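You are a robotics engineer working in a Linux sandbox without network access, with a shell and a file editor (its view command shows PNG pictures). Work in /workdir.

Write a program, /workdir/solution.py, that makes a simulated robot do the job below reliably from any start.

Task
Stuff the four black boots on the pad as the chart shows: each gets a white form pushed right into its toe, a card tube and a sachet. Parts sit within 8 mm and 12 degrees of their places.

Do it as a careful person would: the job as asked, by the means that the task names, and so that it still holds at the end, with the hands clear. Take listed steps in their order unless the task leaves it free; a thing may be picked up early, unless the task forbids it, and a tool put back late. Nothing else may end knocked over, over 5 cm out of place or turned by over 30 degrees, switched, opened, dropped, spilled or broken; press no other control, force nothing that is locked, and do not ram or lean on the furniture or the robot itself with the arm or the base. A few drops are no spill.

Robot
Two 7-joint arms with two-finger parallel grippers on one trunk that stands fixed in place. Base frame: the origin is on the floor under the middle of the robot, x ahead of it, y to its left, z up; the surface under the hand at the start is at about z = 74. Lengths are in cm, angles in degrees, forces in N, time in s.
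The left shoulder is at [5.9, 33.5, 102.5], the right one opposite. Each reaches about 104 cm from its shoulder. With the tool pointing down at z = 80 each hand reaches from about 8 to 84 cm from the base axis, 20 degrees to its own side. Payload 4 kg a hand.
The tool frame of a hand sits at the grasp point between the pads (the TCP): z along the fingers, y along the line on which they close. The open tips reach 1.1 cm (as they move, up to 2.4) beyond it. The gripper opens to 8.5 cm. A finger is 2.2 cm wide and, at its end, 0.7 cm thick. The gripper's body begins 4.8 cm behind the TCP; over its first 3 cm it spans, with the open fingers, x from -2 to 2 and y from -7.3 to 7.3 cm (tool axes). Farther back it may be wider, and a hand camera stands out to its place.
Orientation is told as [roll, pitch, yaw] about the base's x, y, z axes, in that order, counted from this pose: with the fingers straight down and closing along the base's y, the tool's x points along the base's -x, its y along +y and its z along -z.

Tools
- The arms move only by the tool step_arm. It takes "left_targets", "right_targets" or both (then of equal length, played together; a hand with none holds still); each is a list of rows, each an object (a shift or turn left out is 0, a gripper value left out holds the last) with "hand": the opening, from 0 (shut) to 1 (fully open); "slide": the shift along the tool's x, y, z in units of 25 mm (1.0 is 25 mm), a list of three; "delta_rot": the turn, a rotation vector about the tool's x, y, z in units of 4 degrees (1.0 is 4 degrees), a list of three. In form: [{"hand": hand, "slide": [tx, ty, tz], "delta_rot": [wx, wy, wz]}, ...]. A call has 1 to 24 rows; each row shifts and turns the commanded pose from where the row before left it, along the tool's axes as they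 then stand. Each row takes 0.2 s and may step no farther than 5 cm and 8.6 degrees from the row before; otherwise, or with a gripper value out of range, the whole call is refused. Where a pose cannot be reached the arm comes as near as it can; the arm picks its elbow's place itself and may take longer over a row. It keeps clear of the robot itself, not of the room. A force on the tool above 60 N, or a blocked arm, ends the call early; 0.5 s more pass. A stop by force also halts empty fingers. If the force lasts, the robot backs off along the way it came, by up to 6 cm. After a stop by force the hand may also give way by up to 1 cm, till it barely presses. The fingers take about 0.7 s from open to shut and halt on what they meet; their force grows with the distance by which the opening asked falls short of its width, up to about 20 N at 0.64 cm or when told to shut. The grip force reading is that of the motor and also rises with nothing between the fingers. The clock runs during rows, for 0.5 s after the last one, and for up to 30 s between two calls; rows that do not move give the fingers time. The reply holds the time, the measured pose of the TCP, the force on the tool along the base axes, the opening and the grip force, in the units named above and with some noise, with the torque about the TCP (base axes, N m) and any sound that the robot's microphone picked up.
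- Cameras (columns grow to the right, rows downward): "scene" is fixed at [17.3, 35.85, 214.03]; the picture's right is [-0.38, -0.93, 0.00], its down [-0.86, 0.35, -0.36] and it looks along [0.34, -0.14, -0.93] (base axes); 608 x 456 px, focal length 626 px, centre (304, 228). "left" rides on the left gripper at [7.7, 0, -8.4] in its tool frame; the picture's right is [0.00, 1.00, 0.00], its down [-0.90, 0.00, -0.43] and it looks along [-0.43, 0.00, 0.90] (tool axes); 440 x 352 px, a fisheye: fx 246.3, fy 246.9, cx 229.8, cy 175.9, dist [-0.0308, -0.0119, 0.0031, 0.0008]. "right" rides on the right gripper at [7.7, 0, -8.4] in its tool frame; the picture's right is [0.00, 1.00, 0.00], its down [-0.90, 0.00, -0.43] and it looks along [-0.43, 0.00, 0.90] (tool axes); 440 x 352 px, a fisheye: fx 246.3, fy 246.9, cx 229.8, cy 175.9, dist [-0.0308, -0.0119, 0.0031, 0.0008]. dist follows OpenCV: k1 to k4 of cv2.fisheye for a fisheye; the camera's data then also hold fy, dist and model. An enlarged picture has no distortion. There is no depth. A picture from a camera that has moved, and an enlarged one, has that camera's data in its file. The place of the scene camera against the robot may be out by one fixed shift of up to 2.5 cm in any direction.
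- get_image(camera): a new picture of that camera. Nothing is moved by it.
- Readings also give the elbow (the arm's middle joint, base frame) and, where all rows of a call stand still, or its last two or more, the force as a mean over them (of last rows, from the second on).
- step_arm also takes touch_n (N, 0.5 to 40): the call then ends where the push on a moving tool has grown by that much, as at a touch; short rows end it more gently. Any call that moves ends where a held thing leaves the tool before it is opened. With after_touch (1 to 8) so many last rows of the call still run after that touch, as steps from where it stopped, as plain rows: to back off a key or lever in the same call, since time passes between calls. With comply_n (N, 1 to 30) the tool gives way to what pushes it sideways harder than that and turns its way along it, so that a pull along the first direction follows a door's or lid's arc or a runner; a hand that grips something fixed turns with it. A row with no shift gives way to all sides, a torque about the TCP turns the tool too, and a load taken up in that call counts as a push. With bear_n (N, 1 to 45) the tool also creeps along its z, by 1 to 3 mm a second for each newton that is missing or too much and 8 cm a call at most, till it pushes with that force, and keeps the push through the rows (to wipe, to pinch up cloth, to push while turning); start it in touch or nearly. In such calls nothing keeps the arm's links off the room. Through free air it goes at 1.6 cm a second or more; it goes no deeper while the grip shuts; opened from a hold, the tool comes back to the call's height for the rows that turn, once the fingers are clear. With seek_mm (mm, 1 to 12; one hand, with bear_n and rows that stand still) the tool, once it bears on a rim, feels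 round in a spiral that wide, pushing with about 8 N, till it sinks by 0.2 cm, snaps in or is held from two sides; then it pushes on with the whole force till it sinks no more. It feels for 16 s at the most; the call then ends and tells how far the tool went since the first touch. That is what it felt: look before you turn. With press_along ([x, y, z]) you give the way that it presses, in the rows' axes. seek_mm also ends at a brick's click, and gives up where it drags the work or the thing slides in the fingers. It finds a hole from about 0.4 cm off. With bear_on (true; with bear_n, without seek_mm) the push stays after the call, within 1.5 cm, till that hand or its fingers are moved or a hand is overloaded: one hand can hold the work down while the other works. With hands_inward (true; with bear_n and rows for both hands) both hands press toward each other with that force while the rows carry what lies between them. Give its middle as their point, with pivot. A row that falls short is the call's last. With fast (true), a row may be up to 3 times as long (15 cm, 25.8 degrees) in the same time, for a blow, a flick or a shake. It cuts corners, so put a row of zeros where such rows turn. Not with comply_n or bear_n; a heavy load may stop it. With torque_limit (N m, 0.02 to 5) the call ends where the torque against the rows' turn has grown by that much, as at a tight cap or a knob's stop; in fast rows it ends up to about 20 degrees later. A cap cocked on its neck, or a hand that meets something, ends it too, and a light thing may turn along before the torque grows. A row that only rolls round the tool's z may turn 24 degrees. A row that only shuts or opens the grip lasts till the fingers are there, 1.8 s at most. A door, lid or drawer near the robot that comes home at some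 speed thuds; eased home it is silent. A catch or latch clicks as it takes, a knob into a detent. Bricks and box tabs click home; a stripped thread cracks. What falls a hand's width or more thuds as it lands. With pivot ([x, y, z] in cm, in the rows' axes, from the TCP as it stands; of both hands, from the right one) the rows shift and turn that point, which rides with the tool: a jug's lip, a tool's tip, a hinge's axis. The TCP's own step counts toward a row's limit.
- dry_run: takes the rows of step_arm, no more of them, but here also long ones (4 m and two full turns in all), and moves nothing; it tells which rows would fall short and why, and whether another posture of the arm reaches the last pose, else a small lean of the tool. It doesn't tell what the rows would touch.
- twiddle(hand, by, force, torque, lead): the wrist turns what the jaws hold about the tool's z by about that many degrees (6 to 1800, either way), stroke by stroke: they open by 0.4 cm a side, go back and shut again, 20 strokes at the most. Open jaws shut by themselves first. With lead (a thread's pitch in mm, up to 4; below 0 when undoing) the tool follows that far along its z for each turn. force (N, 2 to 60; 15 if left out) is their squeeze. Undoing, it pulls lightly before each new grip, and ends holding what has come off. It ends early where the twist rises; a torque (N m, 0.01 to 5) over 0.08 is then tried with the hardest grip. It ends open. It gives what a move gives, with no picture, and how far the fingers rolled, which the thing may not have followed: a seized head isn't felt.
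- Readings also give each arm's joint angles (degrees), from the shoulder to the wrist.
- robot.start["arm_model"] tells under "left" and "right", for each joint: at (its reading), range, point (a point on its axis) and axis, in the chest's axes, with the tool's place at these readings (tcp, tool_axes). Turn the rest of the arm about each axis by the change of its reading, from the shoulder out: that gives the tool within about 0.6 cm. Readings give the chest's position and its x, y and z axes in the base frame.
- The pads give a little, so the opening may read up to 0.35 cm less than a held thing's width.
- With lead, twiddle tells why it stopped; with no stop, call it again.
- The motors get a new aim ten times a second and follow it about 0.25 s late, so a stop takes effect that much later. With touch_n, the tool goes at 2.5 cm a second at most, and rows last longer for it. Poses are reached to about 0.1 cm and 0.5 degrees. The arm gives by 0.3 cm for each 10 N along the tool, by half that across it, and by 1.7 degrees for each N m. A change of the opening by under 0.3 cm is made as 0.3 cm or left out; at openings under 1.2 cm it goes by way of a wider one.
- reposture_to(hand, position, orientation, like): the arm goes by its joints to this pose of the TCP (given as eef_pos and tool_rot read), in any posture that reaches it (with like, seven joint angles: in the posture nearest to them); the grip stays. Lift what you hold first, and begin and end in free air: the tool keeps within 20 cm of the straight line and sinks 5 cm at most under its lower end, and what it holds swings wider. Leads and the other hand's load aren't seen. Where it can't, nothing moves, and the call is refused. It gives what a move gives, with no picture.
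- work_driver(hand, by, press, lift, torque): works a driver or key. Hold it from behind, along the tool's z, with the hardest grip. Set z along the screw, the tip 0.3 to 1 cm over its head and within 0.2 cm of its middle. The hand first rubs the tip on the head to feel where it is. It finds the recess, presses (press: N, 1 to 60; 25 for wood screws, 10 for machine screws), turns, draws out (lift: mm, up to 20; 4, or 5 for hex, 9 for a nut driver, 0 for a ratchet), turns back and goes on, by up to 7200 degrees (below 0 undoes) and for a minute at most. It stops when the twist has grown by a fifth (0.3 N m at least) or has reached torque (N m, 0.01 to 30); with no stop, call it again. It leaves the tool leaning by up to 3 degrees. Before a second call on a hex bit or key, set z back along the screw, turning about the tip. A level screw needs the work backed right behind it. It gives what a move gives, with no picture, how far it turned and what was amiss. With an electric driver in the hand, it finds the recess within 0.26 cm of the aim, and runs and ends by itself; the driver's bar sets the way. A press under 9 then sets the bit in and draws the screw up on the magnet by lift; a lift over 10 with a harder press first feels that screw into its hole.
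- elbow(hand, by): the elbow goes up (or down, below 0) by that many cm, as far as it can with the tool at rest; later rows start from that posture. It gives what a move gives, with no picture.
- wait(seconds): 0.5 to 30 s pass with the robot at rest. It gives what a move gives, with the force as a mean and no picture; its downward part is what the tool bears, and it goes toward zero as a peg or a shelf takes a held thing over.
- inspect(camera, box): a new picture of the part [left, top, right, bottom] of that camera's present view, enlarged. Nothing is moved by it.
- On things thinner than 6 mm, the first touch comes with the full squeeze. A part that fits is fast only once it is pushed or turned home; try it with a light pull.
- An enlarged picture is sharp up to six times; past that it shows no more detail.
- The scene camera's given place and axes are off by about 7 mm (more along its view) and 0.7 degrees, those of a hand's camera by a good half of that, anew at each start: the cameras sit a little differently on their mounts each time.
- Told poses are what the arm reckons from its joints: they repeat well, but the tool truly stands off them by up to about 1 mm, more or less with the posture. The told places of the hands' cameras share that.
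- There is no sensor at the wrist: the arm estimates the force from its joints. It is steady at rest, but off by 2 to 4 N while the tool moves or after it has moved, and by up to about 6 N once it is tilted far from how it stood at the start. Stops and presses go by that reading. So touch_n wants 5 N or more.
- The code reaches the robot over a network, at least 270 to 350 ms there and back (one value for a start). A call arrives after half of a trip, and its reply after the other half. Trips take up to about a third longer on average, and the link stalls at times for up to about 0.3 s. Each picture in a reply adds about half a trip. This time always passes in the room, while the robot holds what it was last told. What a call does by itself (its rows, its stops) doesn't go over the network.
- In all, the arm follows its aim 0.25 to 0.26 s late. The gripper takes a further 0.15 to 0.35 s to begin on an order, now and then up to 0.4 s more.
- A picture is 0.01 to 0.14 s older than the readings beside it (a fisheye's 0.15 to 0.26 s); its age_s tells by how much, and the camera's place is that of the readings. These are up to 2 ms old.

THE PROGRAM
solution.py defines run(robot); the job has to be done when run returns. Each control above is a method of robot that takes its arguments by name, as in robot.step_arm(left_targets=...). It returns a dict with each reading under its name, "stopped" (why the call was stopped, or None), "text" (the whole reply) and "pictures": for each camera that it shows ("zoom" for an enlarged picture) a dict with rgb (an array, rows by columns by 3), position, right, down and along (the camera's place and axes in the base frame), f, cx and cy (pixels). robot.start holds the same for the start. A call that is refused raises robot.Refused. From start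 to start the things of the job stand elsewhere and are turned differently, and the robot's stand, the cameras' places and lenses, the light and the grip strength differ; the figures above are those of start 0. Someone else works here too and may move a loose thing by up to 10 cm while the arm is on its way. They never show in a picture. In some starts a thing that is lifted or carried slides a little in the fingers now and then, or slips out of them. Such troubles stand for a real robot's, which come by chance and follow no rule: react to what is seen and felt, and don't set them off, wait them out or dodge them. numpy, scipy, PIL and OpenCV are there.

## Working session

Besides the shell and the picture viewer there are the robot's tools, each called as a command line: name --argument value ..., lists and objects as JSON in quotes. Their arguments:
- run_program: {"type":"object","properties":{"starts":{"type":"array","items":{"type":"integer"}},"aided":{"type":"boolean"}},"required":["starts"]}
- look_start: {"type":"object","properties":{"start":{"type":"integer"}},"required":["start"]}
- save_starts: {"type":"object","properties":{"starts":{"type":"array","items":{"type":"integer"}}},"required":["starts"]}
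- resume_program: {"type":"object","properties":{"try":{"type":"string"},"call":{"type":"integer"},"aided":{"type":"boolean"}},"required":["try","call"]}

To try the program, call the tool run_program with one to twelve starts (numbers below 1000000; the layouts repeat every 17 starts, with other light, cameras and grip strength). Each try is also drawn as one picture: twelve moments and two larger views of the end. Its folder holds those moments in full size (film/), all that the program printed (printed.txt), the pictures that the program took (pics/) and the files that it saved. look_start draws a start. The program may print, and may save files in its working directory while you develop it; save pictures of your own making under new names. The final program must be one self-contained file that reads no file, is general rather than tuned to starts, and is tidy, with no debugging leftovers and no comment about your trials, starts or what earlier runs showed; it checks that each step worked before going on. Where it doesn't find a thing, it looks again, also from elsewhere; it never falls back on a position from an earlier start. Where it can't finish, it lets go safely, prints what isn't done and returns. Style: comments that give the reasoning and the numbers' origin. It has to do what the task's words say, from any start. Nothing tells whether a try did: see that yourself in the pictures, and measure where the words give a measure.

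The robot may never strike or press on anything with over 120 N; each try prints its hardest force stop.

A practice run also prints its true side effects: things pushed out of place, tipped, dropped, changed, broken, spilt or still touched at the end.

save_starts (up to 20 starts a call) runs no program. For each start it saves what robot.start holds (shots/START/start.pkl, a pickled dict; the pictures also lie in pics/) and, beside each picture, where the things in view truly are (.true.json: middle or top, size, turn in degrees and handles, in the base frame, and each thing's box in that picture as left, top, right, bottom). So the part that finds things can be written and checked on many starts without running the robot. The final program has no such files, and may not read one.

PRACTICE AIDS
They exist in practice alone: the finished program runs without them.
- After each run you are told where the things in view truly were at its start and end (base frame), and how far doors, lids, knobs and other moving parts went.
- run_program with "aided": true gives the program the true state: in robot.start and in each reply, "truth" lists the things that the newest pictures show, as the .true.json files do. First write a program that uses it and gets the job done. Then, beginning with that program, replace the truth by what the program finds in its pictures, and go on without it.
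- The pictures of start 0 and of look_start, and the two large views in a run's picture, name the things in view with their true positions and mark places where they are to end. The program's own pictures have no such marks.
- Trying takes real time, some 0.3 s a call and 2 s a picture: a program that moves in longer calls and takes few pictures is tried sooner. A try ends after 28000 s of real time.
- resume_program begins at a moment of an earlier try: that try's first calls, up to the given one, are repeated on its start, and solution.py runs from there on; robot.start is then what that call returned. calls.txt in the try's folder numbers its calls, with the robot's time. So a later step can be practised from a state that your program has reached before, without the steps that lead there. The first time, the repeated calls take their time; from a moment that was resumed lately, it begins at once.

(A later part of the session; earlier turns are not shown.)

View /workdir/v/a.png

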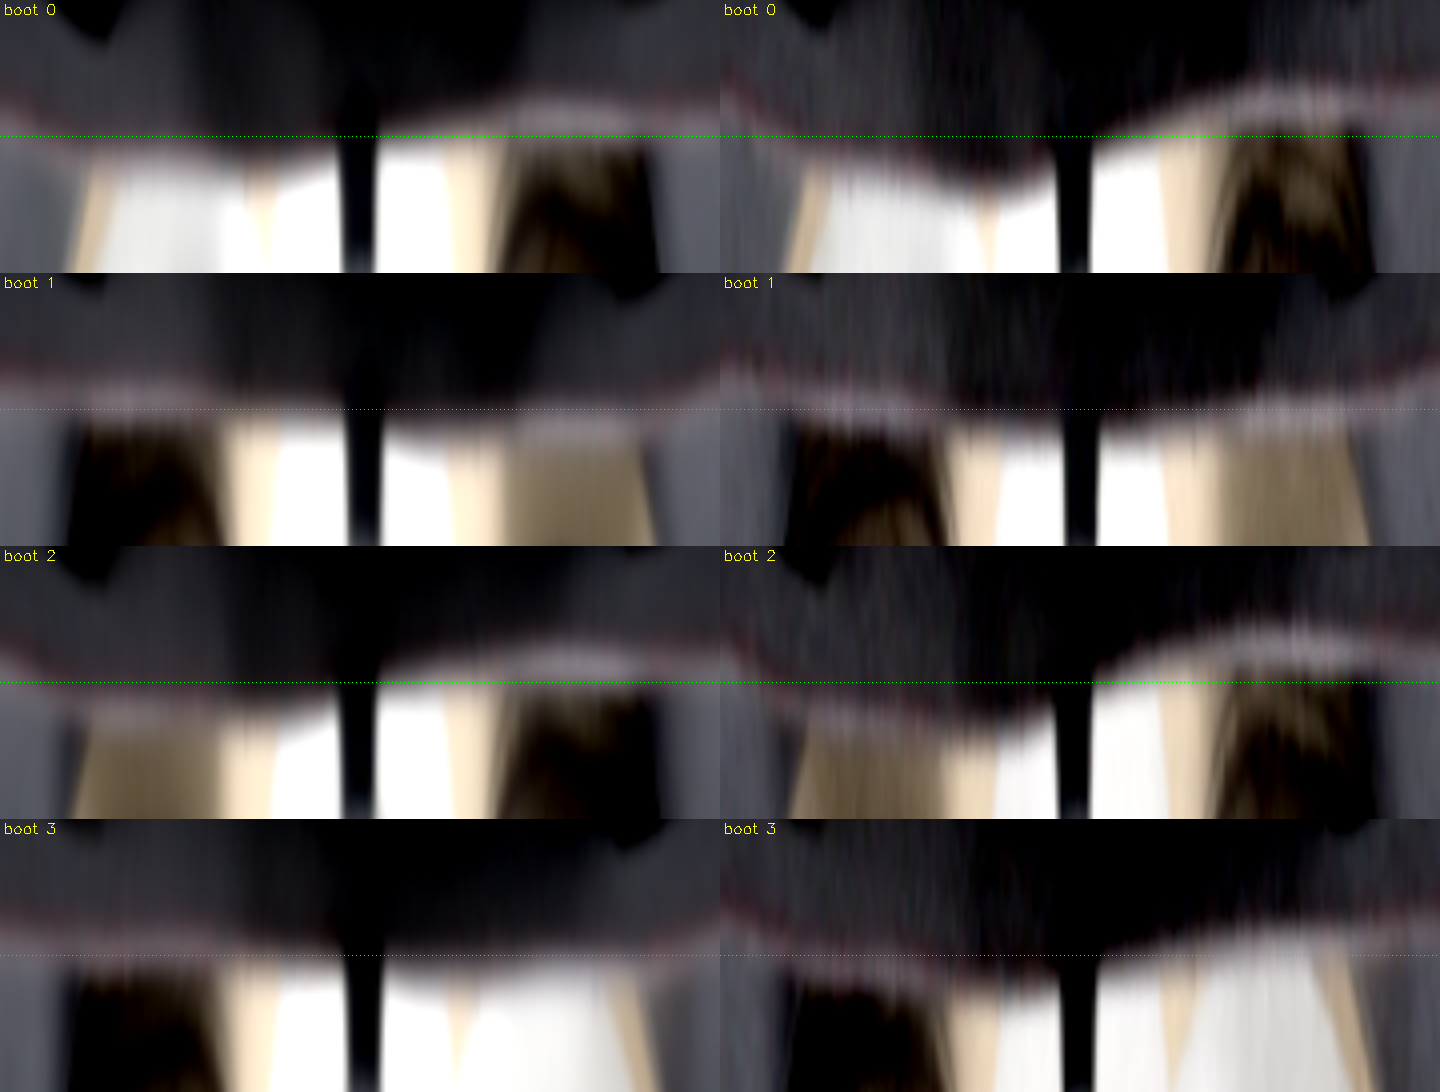

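```bash
cd /workdir && ls && cat build.sh && cat src/a_base.py src/b_arm.py
```

```text
__pycache__
aided.py
ba.py
build.sh
cl.npz
dev.py
ds.py
final.py
formS.npy
formfit.py
formfit2.py
formfit3.py
formfit4.py
formp.npy
geo.py
grid.py
lay.py
lib.py
mont.py
pics
plan1.py
plan2.py
plan3.py
plan4.py
reach.py
rec.py
rect.py
rect2.py
ribs.npy
runs
sdf.npy
shapefit.py
shots
sift.pkl
solution.py
src
start0
t.py
v
vis.py
#!/bin/sh
cd /workdir; cat src/[a-z]_*.py > final.py
import copy
import itertools

import cv2
import numpy as np
from scipy.interpolate import PchipInterpolator
from scipy.ndimage import gaussian_filter, map_coordinates
from scipy.optimize import least_squares
from scipy.spatial.transform import Rotation

TABLE = 74.0
X, Y, Z = np.eye(3)


# ---------------------------------------------------------------- poses (4 x 4, cm)

def pose(R=np.eye(3), p=(0, 0, 0)):
    M = np.eye(4)
    M[:3, :3], M[:3, 3] = R, p
    return M


def shift(x=0.0, y=0.0, z=0.0):
    return pose(p=(x, y, z))


def spin(rotvec):
    """A turn by a rotation vector in degrees."""
    return pose(Rotation.from_rotvec(rotvec, degrees=True).as_matrix())


def flat(x, y, z, yaw):
    return shift(x, y, z) @ spin(yaw * Z)


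def turn_of(M):
    return Rotation.from_matrix(M[:3, :3]).as_rotvec(degrees=True)


def heading(M):
    return np.degrees(np.arctan2(M[1, 0], M[0, 0]))


def inv(M):
    return np.linalg.inv(M)


def put(M, points):
    return np.asarray(points, float) @ M[:3, :3].T + M[:3, 3]


def norm(v):
    return np.linalg.norm(v, axis=-1)


def unit(v):
    return v / (norm(v)[..., None] + 1e-12)


def dot(a, b):
    return (a * b).sum(-1)


def cos(deg):
    return np.cos(np.radians(deg))


def sin(deg):
    return np.sin(np.radians(deg))


def blend(A, B, s):
    M = A @ spin(s * turn_of(inv(A) @ B))
    M[:3, 3] = (1 - s) * A[:3, 3] + s * B[:3, 3]
    return M


def subdivide(poses, step, angle):
    """The poses after the first, with more between them so that no stride exceeds step and angle."""
    out = []
    for A, B in zip(poses, poses[1:]):
        D = inv(A) @ B
        n = max(1, int(np.ceil(max(norm(D[:3, 3]) / step, norm(turn_of(D)) / angle))))
        out += [blend(A, B, (i + 1) / n) for i in range(n)]
    return out


DOWN = spin(180 * Y)  # the tool at roll = pitch = yaw = 0; its camera is then on the robot's side


def pointing(azimuth, tilt):
    """The tool tilted from straight down toward the azimuth, the camera on its upper side."""
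    return spin(azimuth * Z) @ spin(-tilt * Y) @ spin(180 * Z) @ DOWN


# ---------------------------------------------------------------- the hand and the room

OPEN = 8.5
CLEAR = 96.5  # carrying height of the lowest point: the boots' pull tabs end at 94.1


def tip_reach(gap):
    """How far the fingertips stand beyond the TCP: they swing on 5.7 cm links, 2.4 cm when shut."""
    return 2.4 - 5.68 + np.sqrt(5.7 ** 2 - (gap / 2 - 0.61) ** 2)


def hand_points(gap):
    """Points on the hand's outline in the tool frame, measured in pictures of the gripper."""
    g, r = gap / 2, tip_reach(gap)
    knee = 6.35 + 0.22 * g
    finger = [(1.1, g + 0.65, r), (1.1, g + 1.3, r - 1.1), (1.1, g + 1.3, r - 3.7), (1.95, g + 2.9, r - 4.7),
              (1.4, knee, -6.6), (2.0, 4.2, -8.5), (3.0, 3.0, -14)]
    lines = [finger, [(1.1, g, r), (1.1, g, r - 3.7), (2.0, 1.0, -4.8), (2.0, 0, -4.8)]]
    points = [np.linspace(a, b, 5) * (sx, sy, 1) for line in lines for a, b in zip(line, line[1:])
              for sx in (-1, 1) for sy in (-1, 1)]
    points.append(list(itertools.product((-5.7, 4.5, 7, 9.7), (-2, 0, 2), (-7, -9.5, -12))))  # camera and its mount
    points.append([(5 * cos(a), 5 * sin(a), z) for a in range(0, 360, 45) for z in range(-36, -14, 3)])  # wrist
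    return np.vstack(points)


def clearance(poses, points, columns):
    """Least distance of points that ride on the poses from the table and from upright columns (x, y, radius, top)."""
    P = np.vstack([put(M, points) for M in poses])
    least = P[:, 2].min() - TABLE
    P = P[P[:, 2] < 104]
    if len(P) and len(columns):
        C = np.asarray(columns)
        aside = np.hypot(P[:, None, 0] - C[:, 0], P[:, None, 1] - C[:, 1]) - C[:, 2]
        least = min(least, np.maximum(aside, P[:, None, 2] - C[:, 3]).min())
    return least


# ---------------------------------------------------------------- an arm

UPPER, FORE, WRIST = 42.1, 31.45, 31.0  # link lengths, from the arm model


class Trouble(Exception):
    """A step did not work out."""


class Arm:
    def __init__(self, robot, side):
        self.robot, self.side = robot, side
        joint = np.array(robot.start["arm_model"][side]["point"]) + robot.start["chest position"]
        self.shoulder = np.r_[joint[0, :2], joint[1, 2]]
        self.note(robot.start)
        self.aim = self.pose  # rows count from the commanded pose, so it is tracked here

    def note(self, reply):
        read = lambda name: reply[f"{self.side}_{name}"]
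        R = Rotation.from_euler("xyz", read("tool_rot"), degrees=True).as_matrix()
        self.pose = pose(R, read("eef_pos")) @ DOWN
        self.gap, self.force = read("finger_gap"), np.array(read("ft_force"))
        self.stopped = reply["stopped"]

    def slack(self, poses, roll=True):
        """Degrees to spare at the tightest joint for each pose, with the elbow swung up to 45 degrees aside."""
        M = np.asarray(poses)[..., None, :, :]
        t = M[..., :3, 2]
        v = M[..., :3, 3] - WRIST * t - self.shoulder
        d, e = norm(v), unit(v)
        angle = lambda c: np.degrees(np.arccos(np.clip(c, -1, 1)))
        lift = angle((UPPER ** 2 + d ** 2 - FORE ** 2) / (2 * UPPER * d))[..., None]
        up = unit(Z - e * e[..., 2:])
        swing = np.arange(-45, 46, 15)[:, None]
        upper = cos(lift) * e + sin(lift) * (cos(swing) * up + sin(swing) * np.cross(e, up))
        fore = unit(v - UPPER * upper)
        bend = angle((d ** 2 - UPPER ** 2 - FORE ** 2) / (2 * UPPER * FORE))
        # Joint 4 ends at 145 and loses its grip on the distance near 0, joint 6 ends at 117, joint 7 at 175.
        spare = np.minimum(np.minimum(bend - 20, 141 - bend), 113 - angle(dot(fore, t)))
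        spare = np.where(d > UPPER + FORE, -20 - d + UPPER + FORE, spare)
        if roll:
            hinge = unit(np.cross(fore, t))
            hinge *= np.where(dot(hinge, np.cross(upper, fore)) < 0, -1, 1)[..., None]
            spare = np.minimum(spare, 168 - angle(-dot(hinge, M[..., :3, 1])))
        return (spare - 0.1 * abs(swing[:, 0])).max(-1)

    def reaches(self, *poses):
        return self.slack(poses).min() >= 0

    def rows(self, poses):
        steps = [inv(A) @ B for A, B in zip([self.aim] + poses, poses)]
        return [{"slide": list(D[:3, 3] / 2.5), "delta_rot": list(turn_of(D) / 4)} for D in steps]

    def move(self, *goals, step=4.0, angle=7.5, gap=None, **options):
        """Go through the goals in straight lines; False if the move was stopped."""
        poses = subdivide([self.aim, *goals], step, angle)
        for i in range(0, len(poses), 24):
            part = poses[i:i + 24]
            rows = self.rows(part)
            if gap is not None:
                rows[0]["hand"] = min(1.0, gap / OPEN)
            self.note(self.robot.step_arm(**{f"{self.side}_targets": rows}, **options))
            short = norm(self.pose[:3, 3] - part[-1][:3, 3]) > 1.5
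            if self.stopped or short:
                self.aim = self.pose
                return False
            self.aim = blend(part[-1], self.pose, 0.3)  # bleeds off any error in the tracked aim
        return True

    def grip(self, gap):
        self.note(self.robot.step_arm(**{f"{self.side}_targets": [{"hand": min(1.0, gap / OPEN)}]}))

    def would_reach(self, poses):
        keep = np.unique(np.linspace(0, len(poses) - 1, 24).round().astype(int))
        try:
            reply = self.robot.dry_run(**{f"{self.side}_targets": self.rows([poses[i] for i in keep])})
        except self.robot.Refused:
            return False
        return "fall short" not in reply["text"]

    def within_reach(self, M):
        """The pose, slid toward or away from the shoulder by as little as brings it within reach."""
        out = unit((M[:3, 3] - WRIST * M[:3, 2] - self.shoulder) * (1, 1, 0))
        tries = np.repeat(M[None], 61, 0)
        tries[:, :3, 3] += np.array(sorted(range(-40, 21), key=abs))[:, None] * out
        return tries[np.argmax(self.slack(tries, roll=False) >= 0)]

    def route(self, A, B, body, extra_turn=0):
        """Up from A till the body is above everything, across, and down to B."""
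        raised = lambda M: shift(z=max(0, CLEAR - put(M, body)[:, 2].min())) @ M
        axis = np.cross(A[:3, 2], B[:3, 2])
        swing = unit(axis) * np.degrees(np.arctan2(norm(axis), A[:3, 2] @ B[:3, 2]))
        twist = turn_of(inv(spin(swing) @ A) @ B)[2]
        twist -= extra_turn * np.sign(twist)
        a, b = raised(A)[:3, 3], raised(B)[:3, 3]
        n = int(max(norm(b - a) / 4, np.hypot(norm(swing), twist) / 7.5)) + 2
        across = [raised(pose((spin(s * swing) @ A @ spin(s * twist * Z))[:3, :3], a + s * (b - a)))
                  for s in np.linspace(0, 1, n)]
        rise, sink = subdivide([A, across[0]], 3, 7.5), subdivide([across[-1], B], 3, 7.5)
        # The doubled corners let the arm, which follows late, catch up before it turns.
        return [self.within_reach(M) for M in rise + across + across[-1:] + sink[:-1]] + [B]

    def unwind(self, goal):
        """Go by the joints to high above the goal, into a posture with the shoulder and the wrist unwound."""
        high = lambda M: self.within_reach(shift(z=max(0, 117 - M[2, 3])) @ M)  # it may sink by 5 and swing a load of 16
        self.move(high(self.aim))
        M = high(goal)
        angles = Rotation.from_matrix((M @ inv(DOWN))[:3, :3]).as_euler("xyz", degrees=True)
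        try:
            self.note(self.robot.reposture_to(hand=self.side, position=list(M[:3, 3]), orientation=list(angles),
                                              like=[0, 30, 0, 80, 0, 70, 0]))
        except self.robot.Refused:
            pass
        self.aim = self.pose

    def travel(self, goal, load=None, gap=None, then=()):
        """Go to the goal over the top of everything, in a posture from which the poses in then are in reach too."""
        body = hand_points(self.gap if gap is None else gap)
        if load is not None:
            body = np.vstack([body, load])
        for attempt, extra_turn in enumerate((0, 360, 0, 360)):
            if attempt == 2:
                self.unwind(goal)
            way = self.route(self.aim, goal, body, extra_turn)
            if self.would_reach(way + subdivide([goal, *then], 3, 7.5)):
                return self.move(*way, step=4.6, angle=8.2, gap=gap)
        raise Trouble(f"the {self.side} arm finds no way to {goal[:3, 3].round()}")
```

```bash
cd /workdir && cat src/c_parts.py src/d_view.py src/e_shapes.py
```

```text
# ---------------------------------------------------------------- the parts' shapes

def tongue_pinch(roll, lean, depth=2.0, side=1):
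    """The tool's pose in the form's frame when it pinches the tongue."""
    along, out = np.array([cos(44), 0, -sin(44)]), np.array([sin(44), 0, cos(44)])
    normal, round_ = cos(roll) * out + sin(roll) * Y, cos(roll) * Y - sin(roll) * out
    z = cos(lean) * along - sin(lean) * round_
    x = -side * (cos(lean) * round_ + sin(lean) * along)
    middle = np.array([-7.9, 0, 9.45]) - 3.9 * out + 3.65 * normal + (abs(lean) / 90 + depth / 2 * cos(lean)) * along
    return pose(np.c_[x, np.cross(z, x), z], middle + (depth / 2 - 2.4) * z)


def form_in(boot, x, z, pitch):
    """The form's pose with its rear lower corners at x, z in the boot's frame, nose down by pitch."""
    return boot @ shift(x, 0, z) @ spin(pitch * Y) @ shift(3.3, 0, -0.4)


# ---------------------------------------------------------------- pictures

CAMERA = shift(7.7, 0, -8.4) @ spin(-25.56 * Y) @ spin(90 * Z)  # the hand camera in the tool frame, as told


class View:
    """A hand camera's picture. The mount corrects the camera's told place; white is the table's colour."""

    def __init__(self, picture, gap, mount=np.eye(4), white=160.0):
        self.rgb, self.gap = picture["rgb"], gap
        axes = np.c_[picture["right"], picture["down"], picture["along"]]
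        self.told = pose(Rotation.from_matrix(axes).as_matrix(), picture["position"])
        self.focal = np.array([picture["f"], picture.get("fy", picture["f"])])
        self.centre = np.array([picture["cx"], picture["cy"]])
        self.lens = np.r_[picture["dist"][::-1], 1]
        self.adjust(mount, white)

    def adjust(self, mount, white):
        self.camera = self.told @ mount
        self.free = self.unhidden()
        # Tones put the table at 200; the square root evens out grain and contrast from black leather to white pulp.
        self.tone = gaussian_filter(200 * np.sqrt((self.rgb + 2.0) / white), (0.7, 0.7, 0)).astype(np.float32)

    @property
    def eye(self):
        return self.camera[:3, 3]

    def project(self, points):
        p = (points - self.eye) @ self.camera[:3, :3]
        r = np.hypot(p[..., 0], p[..., 1]) + 1e-9
        angle = np.minimum(np.arctan2(r, p[..., 2]), 1.4)
        return self.centre + self.focal * p[..., :2] * (angle * np.polyval(self.lens, angle ** 2) / r)[..., None]

    def rays(self, pixels):
        """Unit rays in the camera's own axes."""
        q = (pixels - self.centre) / self.focal
        r = angle = norm(q)[..., None] + 1e-9
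        for _ in range(8):
            angle = r / np.polyval(self.lens, angle ** 2)
        return np.concatenate([np.sin(angle) * q / r, np.cos(angle)], -1)

    def unhidden(self):
        """The pixels that show the room: not the hand, the picture's border or the fisheye's black corners."""
        mask = np.zeros(self.rgb.shape[:2], np.uint8)
        cv2.circle(mask, tuple(self.centre.astype(int).tolist()), 238, 1, -1)
        mask[:2] = mask[-2:] = mask[:, :2] = mask[:, -2:] = 0
        g, r = self.gap / 2, tip_reach(self.gap)
        pieces = [[(1.1, g, r), (1.1, g + 0.7, r), (1.1, g + 1.35, r - 1.1), (1.1, g, r - 3.8), (1.1, g + 1.35, r - 3.8)],
                  [(1.4, g, r - 3.7), (1.4, g + 2, r - 3.7), (1.4, g + 3.3, r - 4.6), (1.95, 0.3, -6.5),
                   (1.95, g + 0.1, r - 4.2), (1.4, 6.5 + 0.22 * g, -6.3), (2.0, 5, -8)],
                  [(2.1, 0, -4.7), (2.1, 2.5, -4.7), (2.1, 4, -8), (2.1, 0, -8)]]
        for piece, side in itertools.product(pieces, (-1, 1)):
            corners = np.vstack([np.multiply(piece, (front, side, 1)) for front in (-1, 1)])
            pixels = self.project(put(self.told @ inv(CAMERA), corners))
            cv2.fillConvexPoly(mask, cv2.convexHull(pixels.round().astype(np.int32)), 0)
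        return cv2.erode(mask, np.ones((5, 5), np.uint8)) > 0

    def shows(self, pixels):
        u, v = np.moveaxis(pixels.round().astype(int), -1, 0)
        return self.free[v.clip(0, self.free.shape[0] - 1), u.clip(0, self.free.shape[1] - 1)]

    def sample(self, pixels):
        q = pixels.astype(np.float32).reshape(len(pixels), -1, 2)
        return cv2.remap(self.tone, q, None, cv2.INTER_LINEAR, borderMode=cv2.BORDER_REPLICATE).reshape(
            *pixels.shape[:-1], 3)


# Things are found by their outlines. An outline is an array of edge elements, each four vectors: a point, the
# edge's direction, a step to one side (as far as the colour there holds), and a cue: how that side differs,
# as weights on the red, green and blue tones. The weights bring a usual edge to a contrast of 5 to 20.
LIGHTER, EITHER = np.full(3, 1 / 3), np.zeros(3)
BLUER = np.array([-1.5, 0, 1.5])  # pulp is 3 % bluer than the table, in shadow too
BROWNER = -0.2 * BLUER


def outline(points, side, cue, along=None):
    points = np.asarray(points, float)
    along = np.gradient(points, axis=0) if along is None else along
    return np.stack(np.broadcast_arrays(points, unit(along), side, cue), 1)


def segment(a, b, side, cue, n=6):
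    return outline(np.linspace(a, b, n + 2)[1:-1], side, cue)


def carried(M, edges):
    out = edges.copy()
    out[:, :3] = edges[:, :3] @ M[:3, :3].T
    out[:, 0] += M[:3, 3]
    return out


def seen_as(shape, M, view):
    """shape(eye) gives the outline that an eye sees, both in the thing's own frame."""
    return shape(put(inv(M), view.eye))


def find_edges(view, edges, reach):
    """For each element the nearest clear edge in the picture: its normal, its pixel and a weight (0: none)."""
    point, along, side, cue = edges.transpose(1, 0, 2)
    at = view.project(point)
    along = unit(view.project(point + 0.05 * along) - at)
    across = along[:, ::-1] * (1, -1)
    across *= np.where(dot(view.project(point + 0.1 * side) - at, across) < 0, -1, 1)[:, None]
    offsets = np.arange(-reach - 1, reach + 1.1, 0.5)
    pixels = at[:, None] + offsets[:, None] * across[:, None]
    tone = sum(view.sample(pixels + k * along[:, None]) for k in (-1.5, 0, 1.5)) / 3
    step = (tone[:, 4:] - tone[:, :-4]) * (view.shows(pixels[:, 4:]) & view.shows(pixels[:, :-4]))[..., None]
    contrast = np.where(cue.any(1)[:, None], dot(step, cue[:, None]), abs(step.mean(-1)))
    before, peak, after, offsets = contrast[:, :-2], contrast[:, 1:-1], contrast[:, 2:], offsets[3:-3]
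    weight = np.where((peak >= before) & (peak > after) & (peak > 1.5), peak / (abs(peak) + 6), 0)  # grain: up to 1.5
    best = (weight * np.exp(-0.7 * (offsets / reach) ** 2)).argmax(1)
    before, peak, after, weight = (a[np.arange(len(best)), best] for a in (before, peak, after, weight))
    offset = offsets[best] + 0.25 * np.clip((after - before) / (2 * peak - before - after + 1e-6), -1, 1)
    return across, at + offset[:, None] * across, weight * view.shows(at)


def search(shape, views, attitudes, middle, extent, step=1.0, apart=4.0):
    """Slide a shape over a grid round the middle (x, y) in each attitude. Gives (score, pose), the best first."""
    grid = np.array(list(itertools.product(*(np.arange(-e, e + 0.01, step) for e in extent), [0]))) + (*middle[:2], 0)
    blocks = np.unique((grid - grid[0]) // 12, axis=0, return_inverse=True)[1].ravel()  # an outline holds over 12 cm
    total, count = np.zeros((2, len(attitudes), len(grid)))
    for (k, A), view, block in itertools.product(enumerate(attitudes), views, range(blocks.max() + 1)):
        spots = grid[blocks == block]
        edges = carried(A, seen_as(shape, shift(*spots.mean(0)) @ A, view))
        edges = edges[edges[:, 3].any(1) & (norm(edges[:, 2]) > 0.25)]
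        edges = edges[::1 + len(edges) // 45]
        if len(edges):
            a, b = (view.project(spots[:, None] + edges[:, 0] + sign * edges[:, 2]) for sign in (1, -1))
            contrast, shown = dot(view.sample(a) - view.sample(b), edges[:, 3]), view.shows(a) & view.shows(b)
            total[k, blocks == block] += (shown * np.clip(contrast / 4, -1, 1)).mean(1)
            count[k, blocks == block] += shown.mean(1)
    scores = total / np.maximum(count, 0.8) * (count / (count + 0.2))  # a glimpse counts for less than a full view
    found, best = [], scores.max(0)
    while best.max() > 0.1 and len(found) < 12:
        i = best.argmax()
        found.append((best[i], shift(*grid[i]) @ attitudes[scores[:, i].argmax()]))
        best[norm(grid - grid[i]) < apart] = 0
    return found


def fit(shape, views, guess, spread, reaches=(6, 3, 2), pivot=None):
    """Move a shape's outline onto the edges in the views. Gives its pose and how well it then matches.

    spread says how far the thing may be from the guess, in cm along and degrees about the pivot's axes.
    """
    pivot = guess if pivot is None else pivot
    spread, rest = np.array(spread, float), inv(pivot) @ guess
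    free = spread > 0

    def placed(x):
        full = np.zeros(6)
        full[free] = x * spread[free]
        return pivot @ shift(*full[:3]) @ spin(full[3:]) @ rest

    x = np.zeros(free.sum())
    for reach in reaches:
        M = placed(x)
        seen = [(view, seen_as(shape, M, view)) for view in views]
        seen = [(view, edges[:, 0], *find_edges(view, carried(M, edges), reach)) for view, edges in seen if len(edges)]

        def misses(dx):
            M = placed(x + dx)
            return np.concatenate([weight * dot(view.project(put(M, points)) - pixels, across)
                                   for view, points, across, pixels, weight in seen] + [0.4 * (x + dx)])

        x = x + least_squares(misses, 0 * x, loss="cauchy", f_scale=reach / 6, max_nfev=12).x
    return placed(x), match(shape, views, placed(x))


def match(shape, views, M):
    """How well the pictures bear out the shape at this pose, from 0 to 1."""
    scores = []
    for view in views:
        edges = carried(M, seen_as(shape, M, view))
        if len(edges):
            across, pixels, weight = find_edges(view, edges, 2.5)
            at = view.project(edges[:, 0])
            scores += list((np.minimum(2 * weight, 1) * np.exp(-dot(at - pixels, across) ** 2 / 2))[view.shows(at)])
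    return sum(scores) / max(len(scores), 16)


def pad_edges():
    """The edges of the open hand's pads as its own camera sees them, in the tool frame."""
    face, tip = 4.26, tip_reach(OPEN)
    inner, outer, root = face + 0.11, face + 0.635, tip - 3.74  # the light plate behind the dark rubber
    edges = np.vstack([segment((1.1, inner, tip - 0.3), (1.1, inner, root), Y, LIGHTER, 8),
                       segment((1.1, outer, tip - 1.4), (1.1, outer, root), -Y, LIGHTER),
                       segment((1.1, inner, root), (1.1, outer, root), Z, LIGHTER, 4),
                       segment((-1.1, face, tip - 0.3), (-1.1, face, root), -X, LIGHTER, 8),
                       segment((1, face, tip), (-1, face, tip), Z, LIGHTER)])
    return np.vstack([edges, carried(np.diag([1, -1, 1, 1]), edges)])


def matched_rays(views):
    """Rows of two views' numbers and their rays to a feature that both show."""
    sift = cv2.SIFT_create(contrastThreshold=0.02, enable_precise_upscale=True)
    found, pairs = [], []
    for view in views:
        grey = cv2.cvtColor(view.rgb, cv2.COLOR_RGB2GRAY)
        grey = cv2.resize(grey, None, fx=2, fy=2, interpolation=cv2.INTER_CUBIC)
        keys, looks = sift.detectAndCompute(grey, view.free.astype(np.uint8).repeat(2, 0).repeat(2, 1))
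        found.append((view.rays(np.array([k.pt for k in keys]).reshape(-1, 2) / 2 - 0.25), looks))
    for i, j in itertools.combinations(range(len(views)), 2):
        if norm(views[i].eye - views[j].eye) > 3 and min(len(found[i][0]), len(found[j][0])) > 2:
            for a, b in cv2.BFMatcher().knnMatch(found[i][1], found[j][1], k=2):
                if a.distance < 0.7 * b.distance:
                    pairs.append([i, j, *found[i][0][a.queryIdx], *found[j][0][a.trainIdx]])
    return np.array(pairs).reshape(-1, 8)


def calibrate(views):
    """A camera's true seat on its mount and the table's colour in it, from several views with the hand open.

    Rays to a far feature must meet, which settles the camera's turn; the finger pads must show where they are,
    which settles its place.
    """
    pairs, told = matched_rays(views), np.array([view.told for view in views])
    mount = lambda x: shift(*x[:3]) @ spin(x[3:])

    def ray_misses(x, pairs):
        A, B = ((told @ mount(x))[pairs[:, k].astype(int)] for k in (0, 1))
        a, b = dot(A[:, :3, :3], pairs[:, None, 2:5]), dot(B[:, :3, :3], pairs[:, None, 5:])
        across_a, across_b = (np.cross(B[:, :3, 3] - A[:, :3, 3], ray) for ray in (a, b))
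        return views[0].focal[0] * dot(across_a, b) / np.hypot(norm(across_a), norm(across_b))  # pixels

    hand = copy.copy(views[0])  # in the mean of all views only the fingers stay sharp
    hand.tone, hand.free = np.mean([view.tone for view in views], 0), np.ones_like(hand.free)
    pads = carried(hand.told @ inv(CAMERA), pad_edges())
    x = np.zeros(6)
    for limit, reach in ((6, 0), (2, 0), (1.5, 7), (1.5, 4), (1, 2)):  # pixels
        good = pairs[abs(ray_misses(x, pairs)) < limit]
        hand.camera = hand.told @ mount(x)
        across, pixels, weight = find_edges(hand, pads, max(reach, 2))

        def misses(x):
            hand.camera = hand.told @ mount(x)
            on_pads = (reach > 0) * weight * dot(hand.project(pads[:, 0]) - pixels, across)
            # The rays' errors go together (they are the arm's), so their number must not outvote the pads.
            return np.r_[ray_misses(x, good) * min(1, 10 / np.sqrt(len(good) + 1)), on_pads, 0.5 * x]

        x = least_squares(misses, x, loss="soft_l1", f_scale=0.3).x
    colours = np.vstack([view.rgb[view.free] for view in views])
    return mount(x), np.median(colours[colours.sum(1) > np.percentile(colours.sum(1), 60)], 0)


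# ---------------------------------------------------------------- the things' shapes, measured in pictures

def ring(a, b, z, side, cue, n=36):
    """An ellipse round the z axis; side is the step outward."""
    t = np.arange(n) * 360 / n
    along = np.c_[-a * sin(t), b * cos(t), 0 * t]
    return outline(np.c_[a * cos(t), b * sin(t), z + 0 * t], side * unit(np.cross(along, Z)), cue, along)


# A form is a thin shell, open below and behind. Its frame lies on the table, x toward the tip. Each rib, from the
# cut rear edge to the tip, gives the x and z of its feet, the x and z of its crest, and its half width.
RIBS = [(-2.5, 0.2, -8.0, 9.35, 3.33), (-1.15, 0.2, -4.6, 6.35, 3.23), (1.0, 0.25, -1.3, 4.55, 3.13),
        (3.5, 0.25, 3.5, 3.8, 2.9), (5.45, 0.3, 6.55, 2.95, 2.7), (6.3, 0.35, 7.9, 0.5, 2.4)]


def form_surface():
    foot_x, foot_z, crest_x, crest_z, width = PchipInterpolator(range(6), RIBS)(np.linspace(0, 5, 21)).T[..., None]
    t = np.linspace(2, 178, 31)
    aside, rise = np.sign(cos(t)) * abs(cos(t)) ** 0.87, sin(t) ** 0.87  # a little squarer than an ellipse
    return np.stack([foot_x + (crest_x - foot_x) * rise ** 0.53, width * aside, foot_z + (crest_z - foot_z) * rise], -1)


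FORM = form_surface()
FORM_NORMALS = unit(np.cross(np.gradient(FORM, axis=1), np.gradient(FORM, axis=0)))


def form_outline(eye, surface=FORM, normals=FORM_NORMALS):
    sight = unit(eye - surface)
    facing, forward = dot(normals, sight), unit(np.gradient(surface, axis=0))
    points, inward, along = [], [], []
    for f, S, N in ((facing, surface, normals), (facing.T, surface.swapaxes(0, 1), normals.swapaxes(0, 1))):
        i, j = np.nonzero(f[:, 1:] * f[:, :-1] < 0)  # where the surface turns away
        s = (f[i, j] / (f[i, j] - f[i, j + 1]))[:, None]
        points.append(S[i, j] + s * (S[i, j + 1] - S[i, j]))
        inward.append(-N[i, j] - s * (N[i, j + 1] - N[i, j]))
        along.append(np.cross(inward[-1], eye - points[-1]))
    cut = dot(forward[0], sight[0]) < -0.3  # where the rear edge shows its brown cut face
    for where, into, shown in ((np.s_[:, 0], surface[:, 1] - surface[:, 0], facing[:, 0] > 0),
                               (np.s_[:, -1], surface[:, -2] - surface[:, -1], facing[:, -1] > 0),
                               (np.s_[-1], -forward[-1], (facing[-1] > 0) & (np.arange(31) % 2 == 0)),
                               (np.s_[0], forward[0], (facing[0] > 0) & ~cut)):
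        points.append(surface[where][shown])
        inward.append(into[shown])
        along.append(np.gradient(surface[where], axis=0)[shown])
    points, inward, along = np.vstack(points), unit(np.vstack(inward)), np.vstack(along)
    cut &= (facing[0] > 0) | (dot(eye - surface[0, 15], (-0.88, 0, -0.47)) > -0.5 * abs(eye[1]))
    rear, out, round_ = surface[0][cut], normals[0][cut], np.gradient(surface[0], axis=0)[cut]
    return np.vstack([outline(points, 0.5 * inward, BLUER, along), outline(points, 0.5 * inward, EITHER, along),
                      outline(rear, -0.1 * out, BROWNER - LIGHTER / 2, round_)])
```

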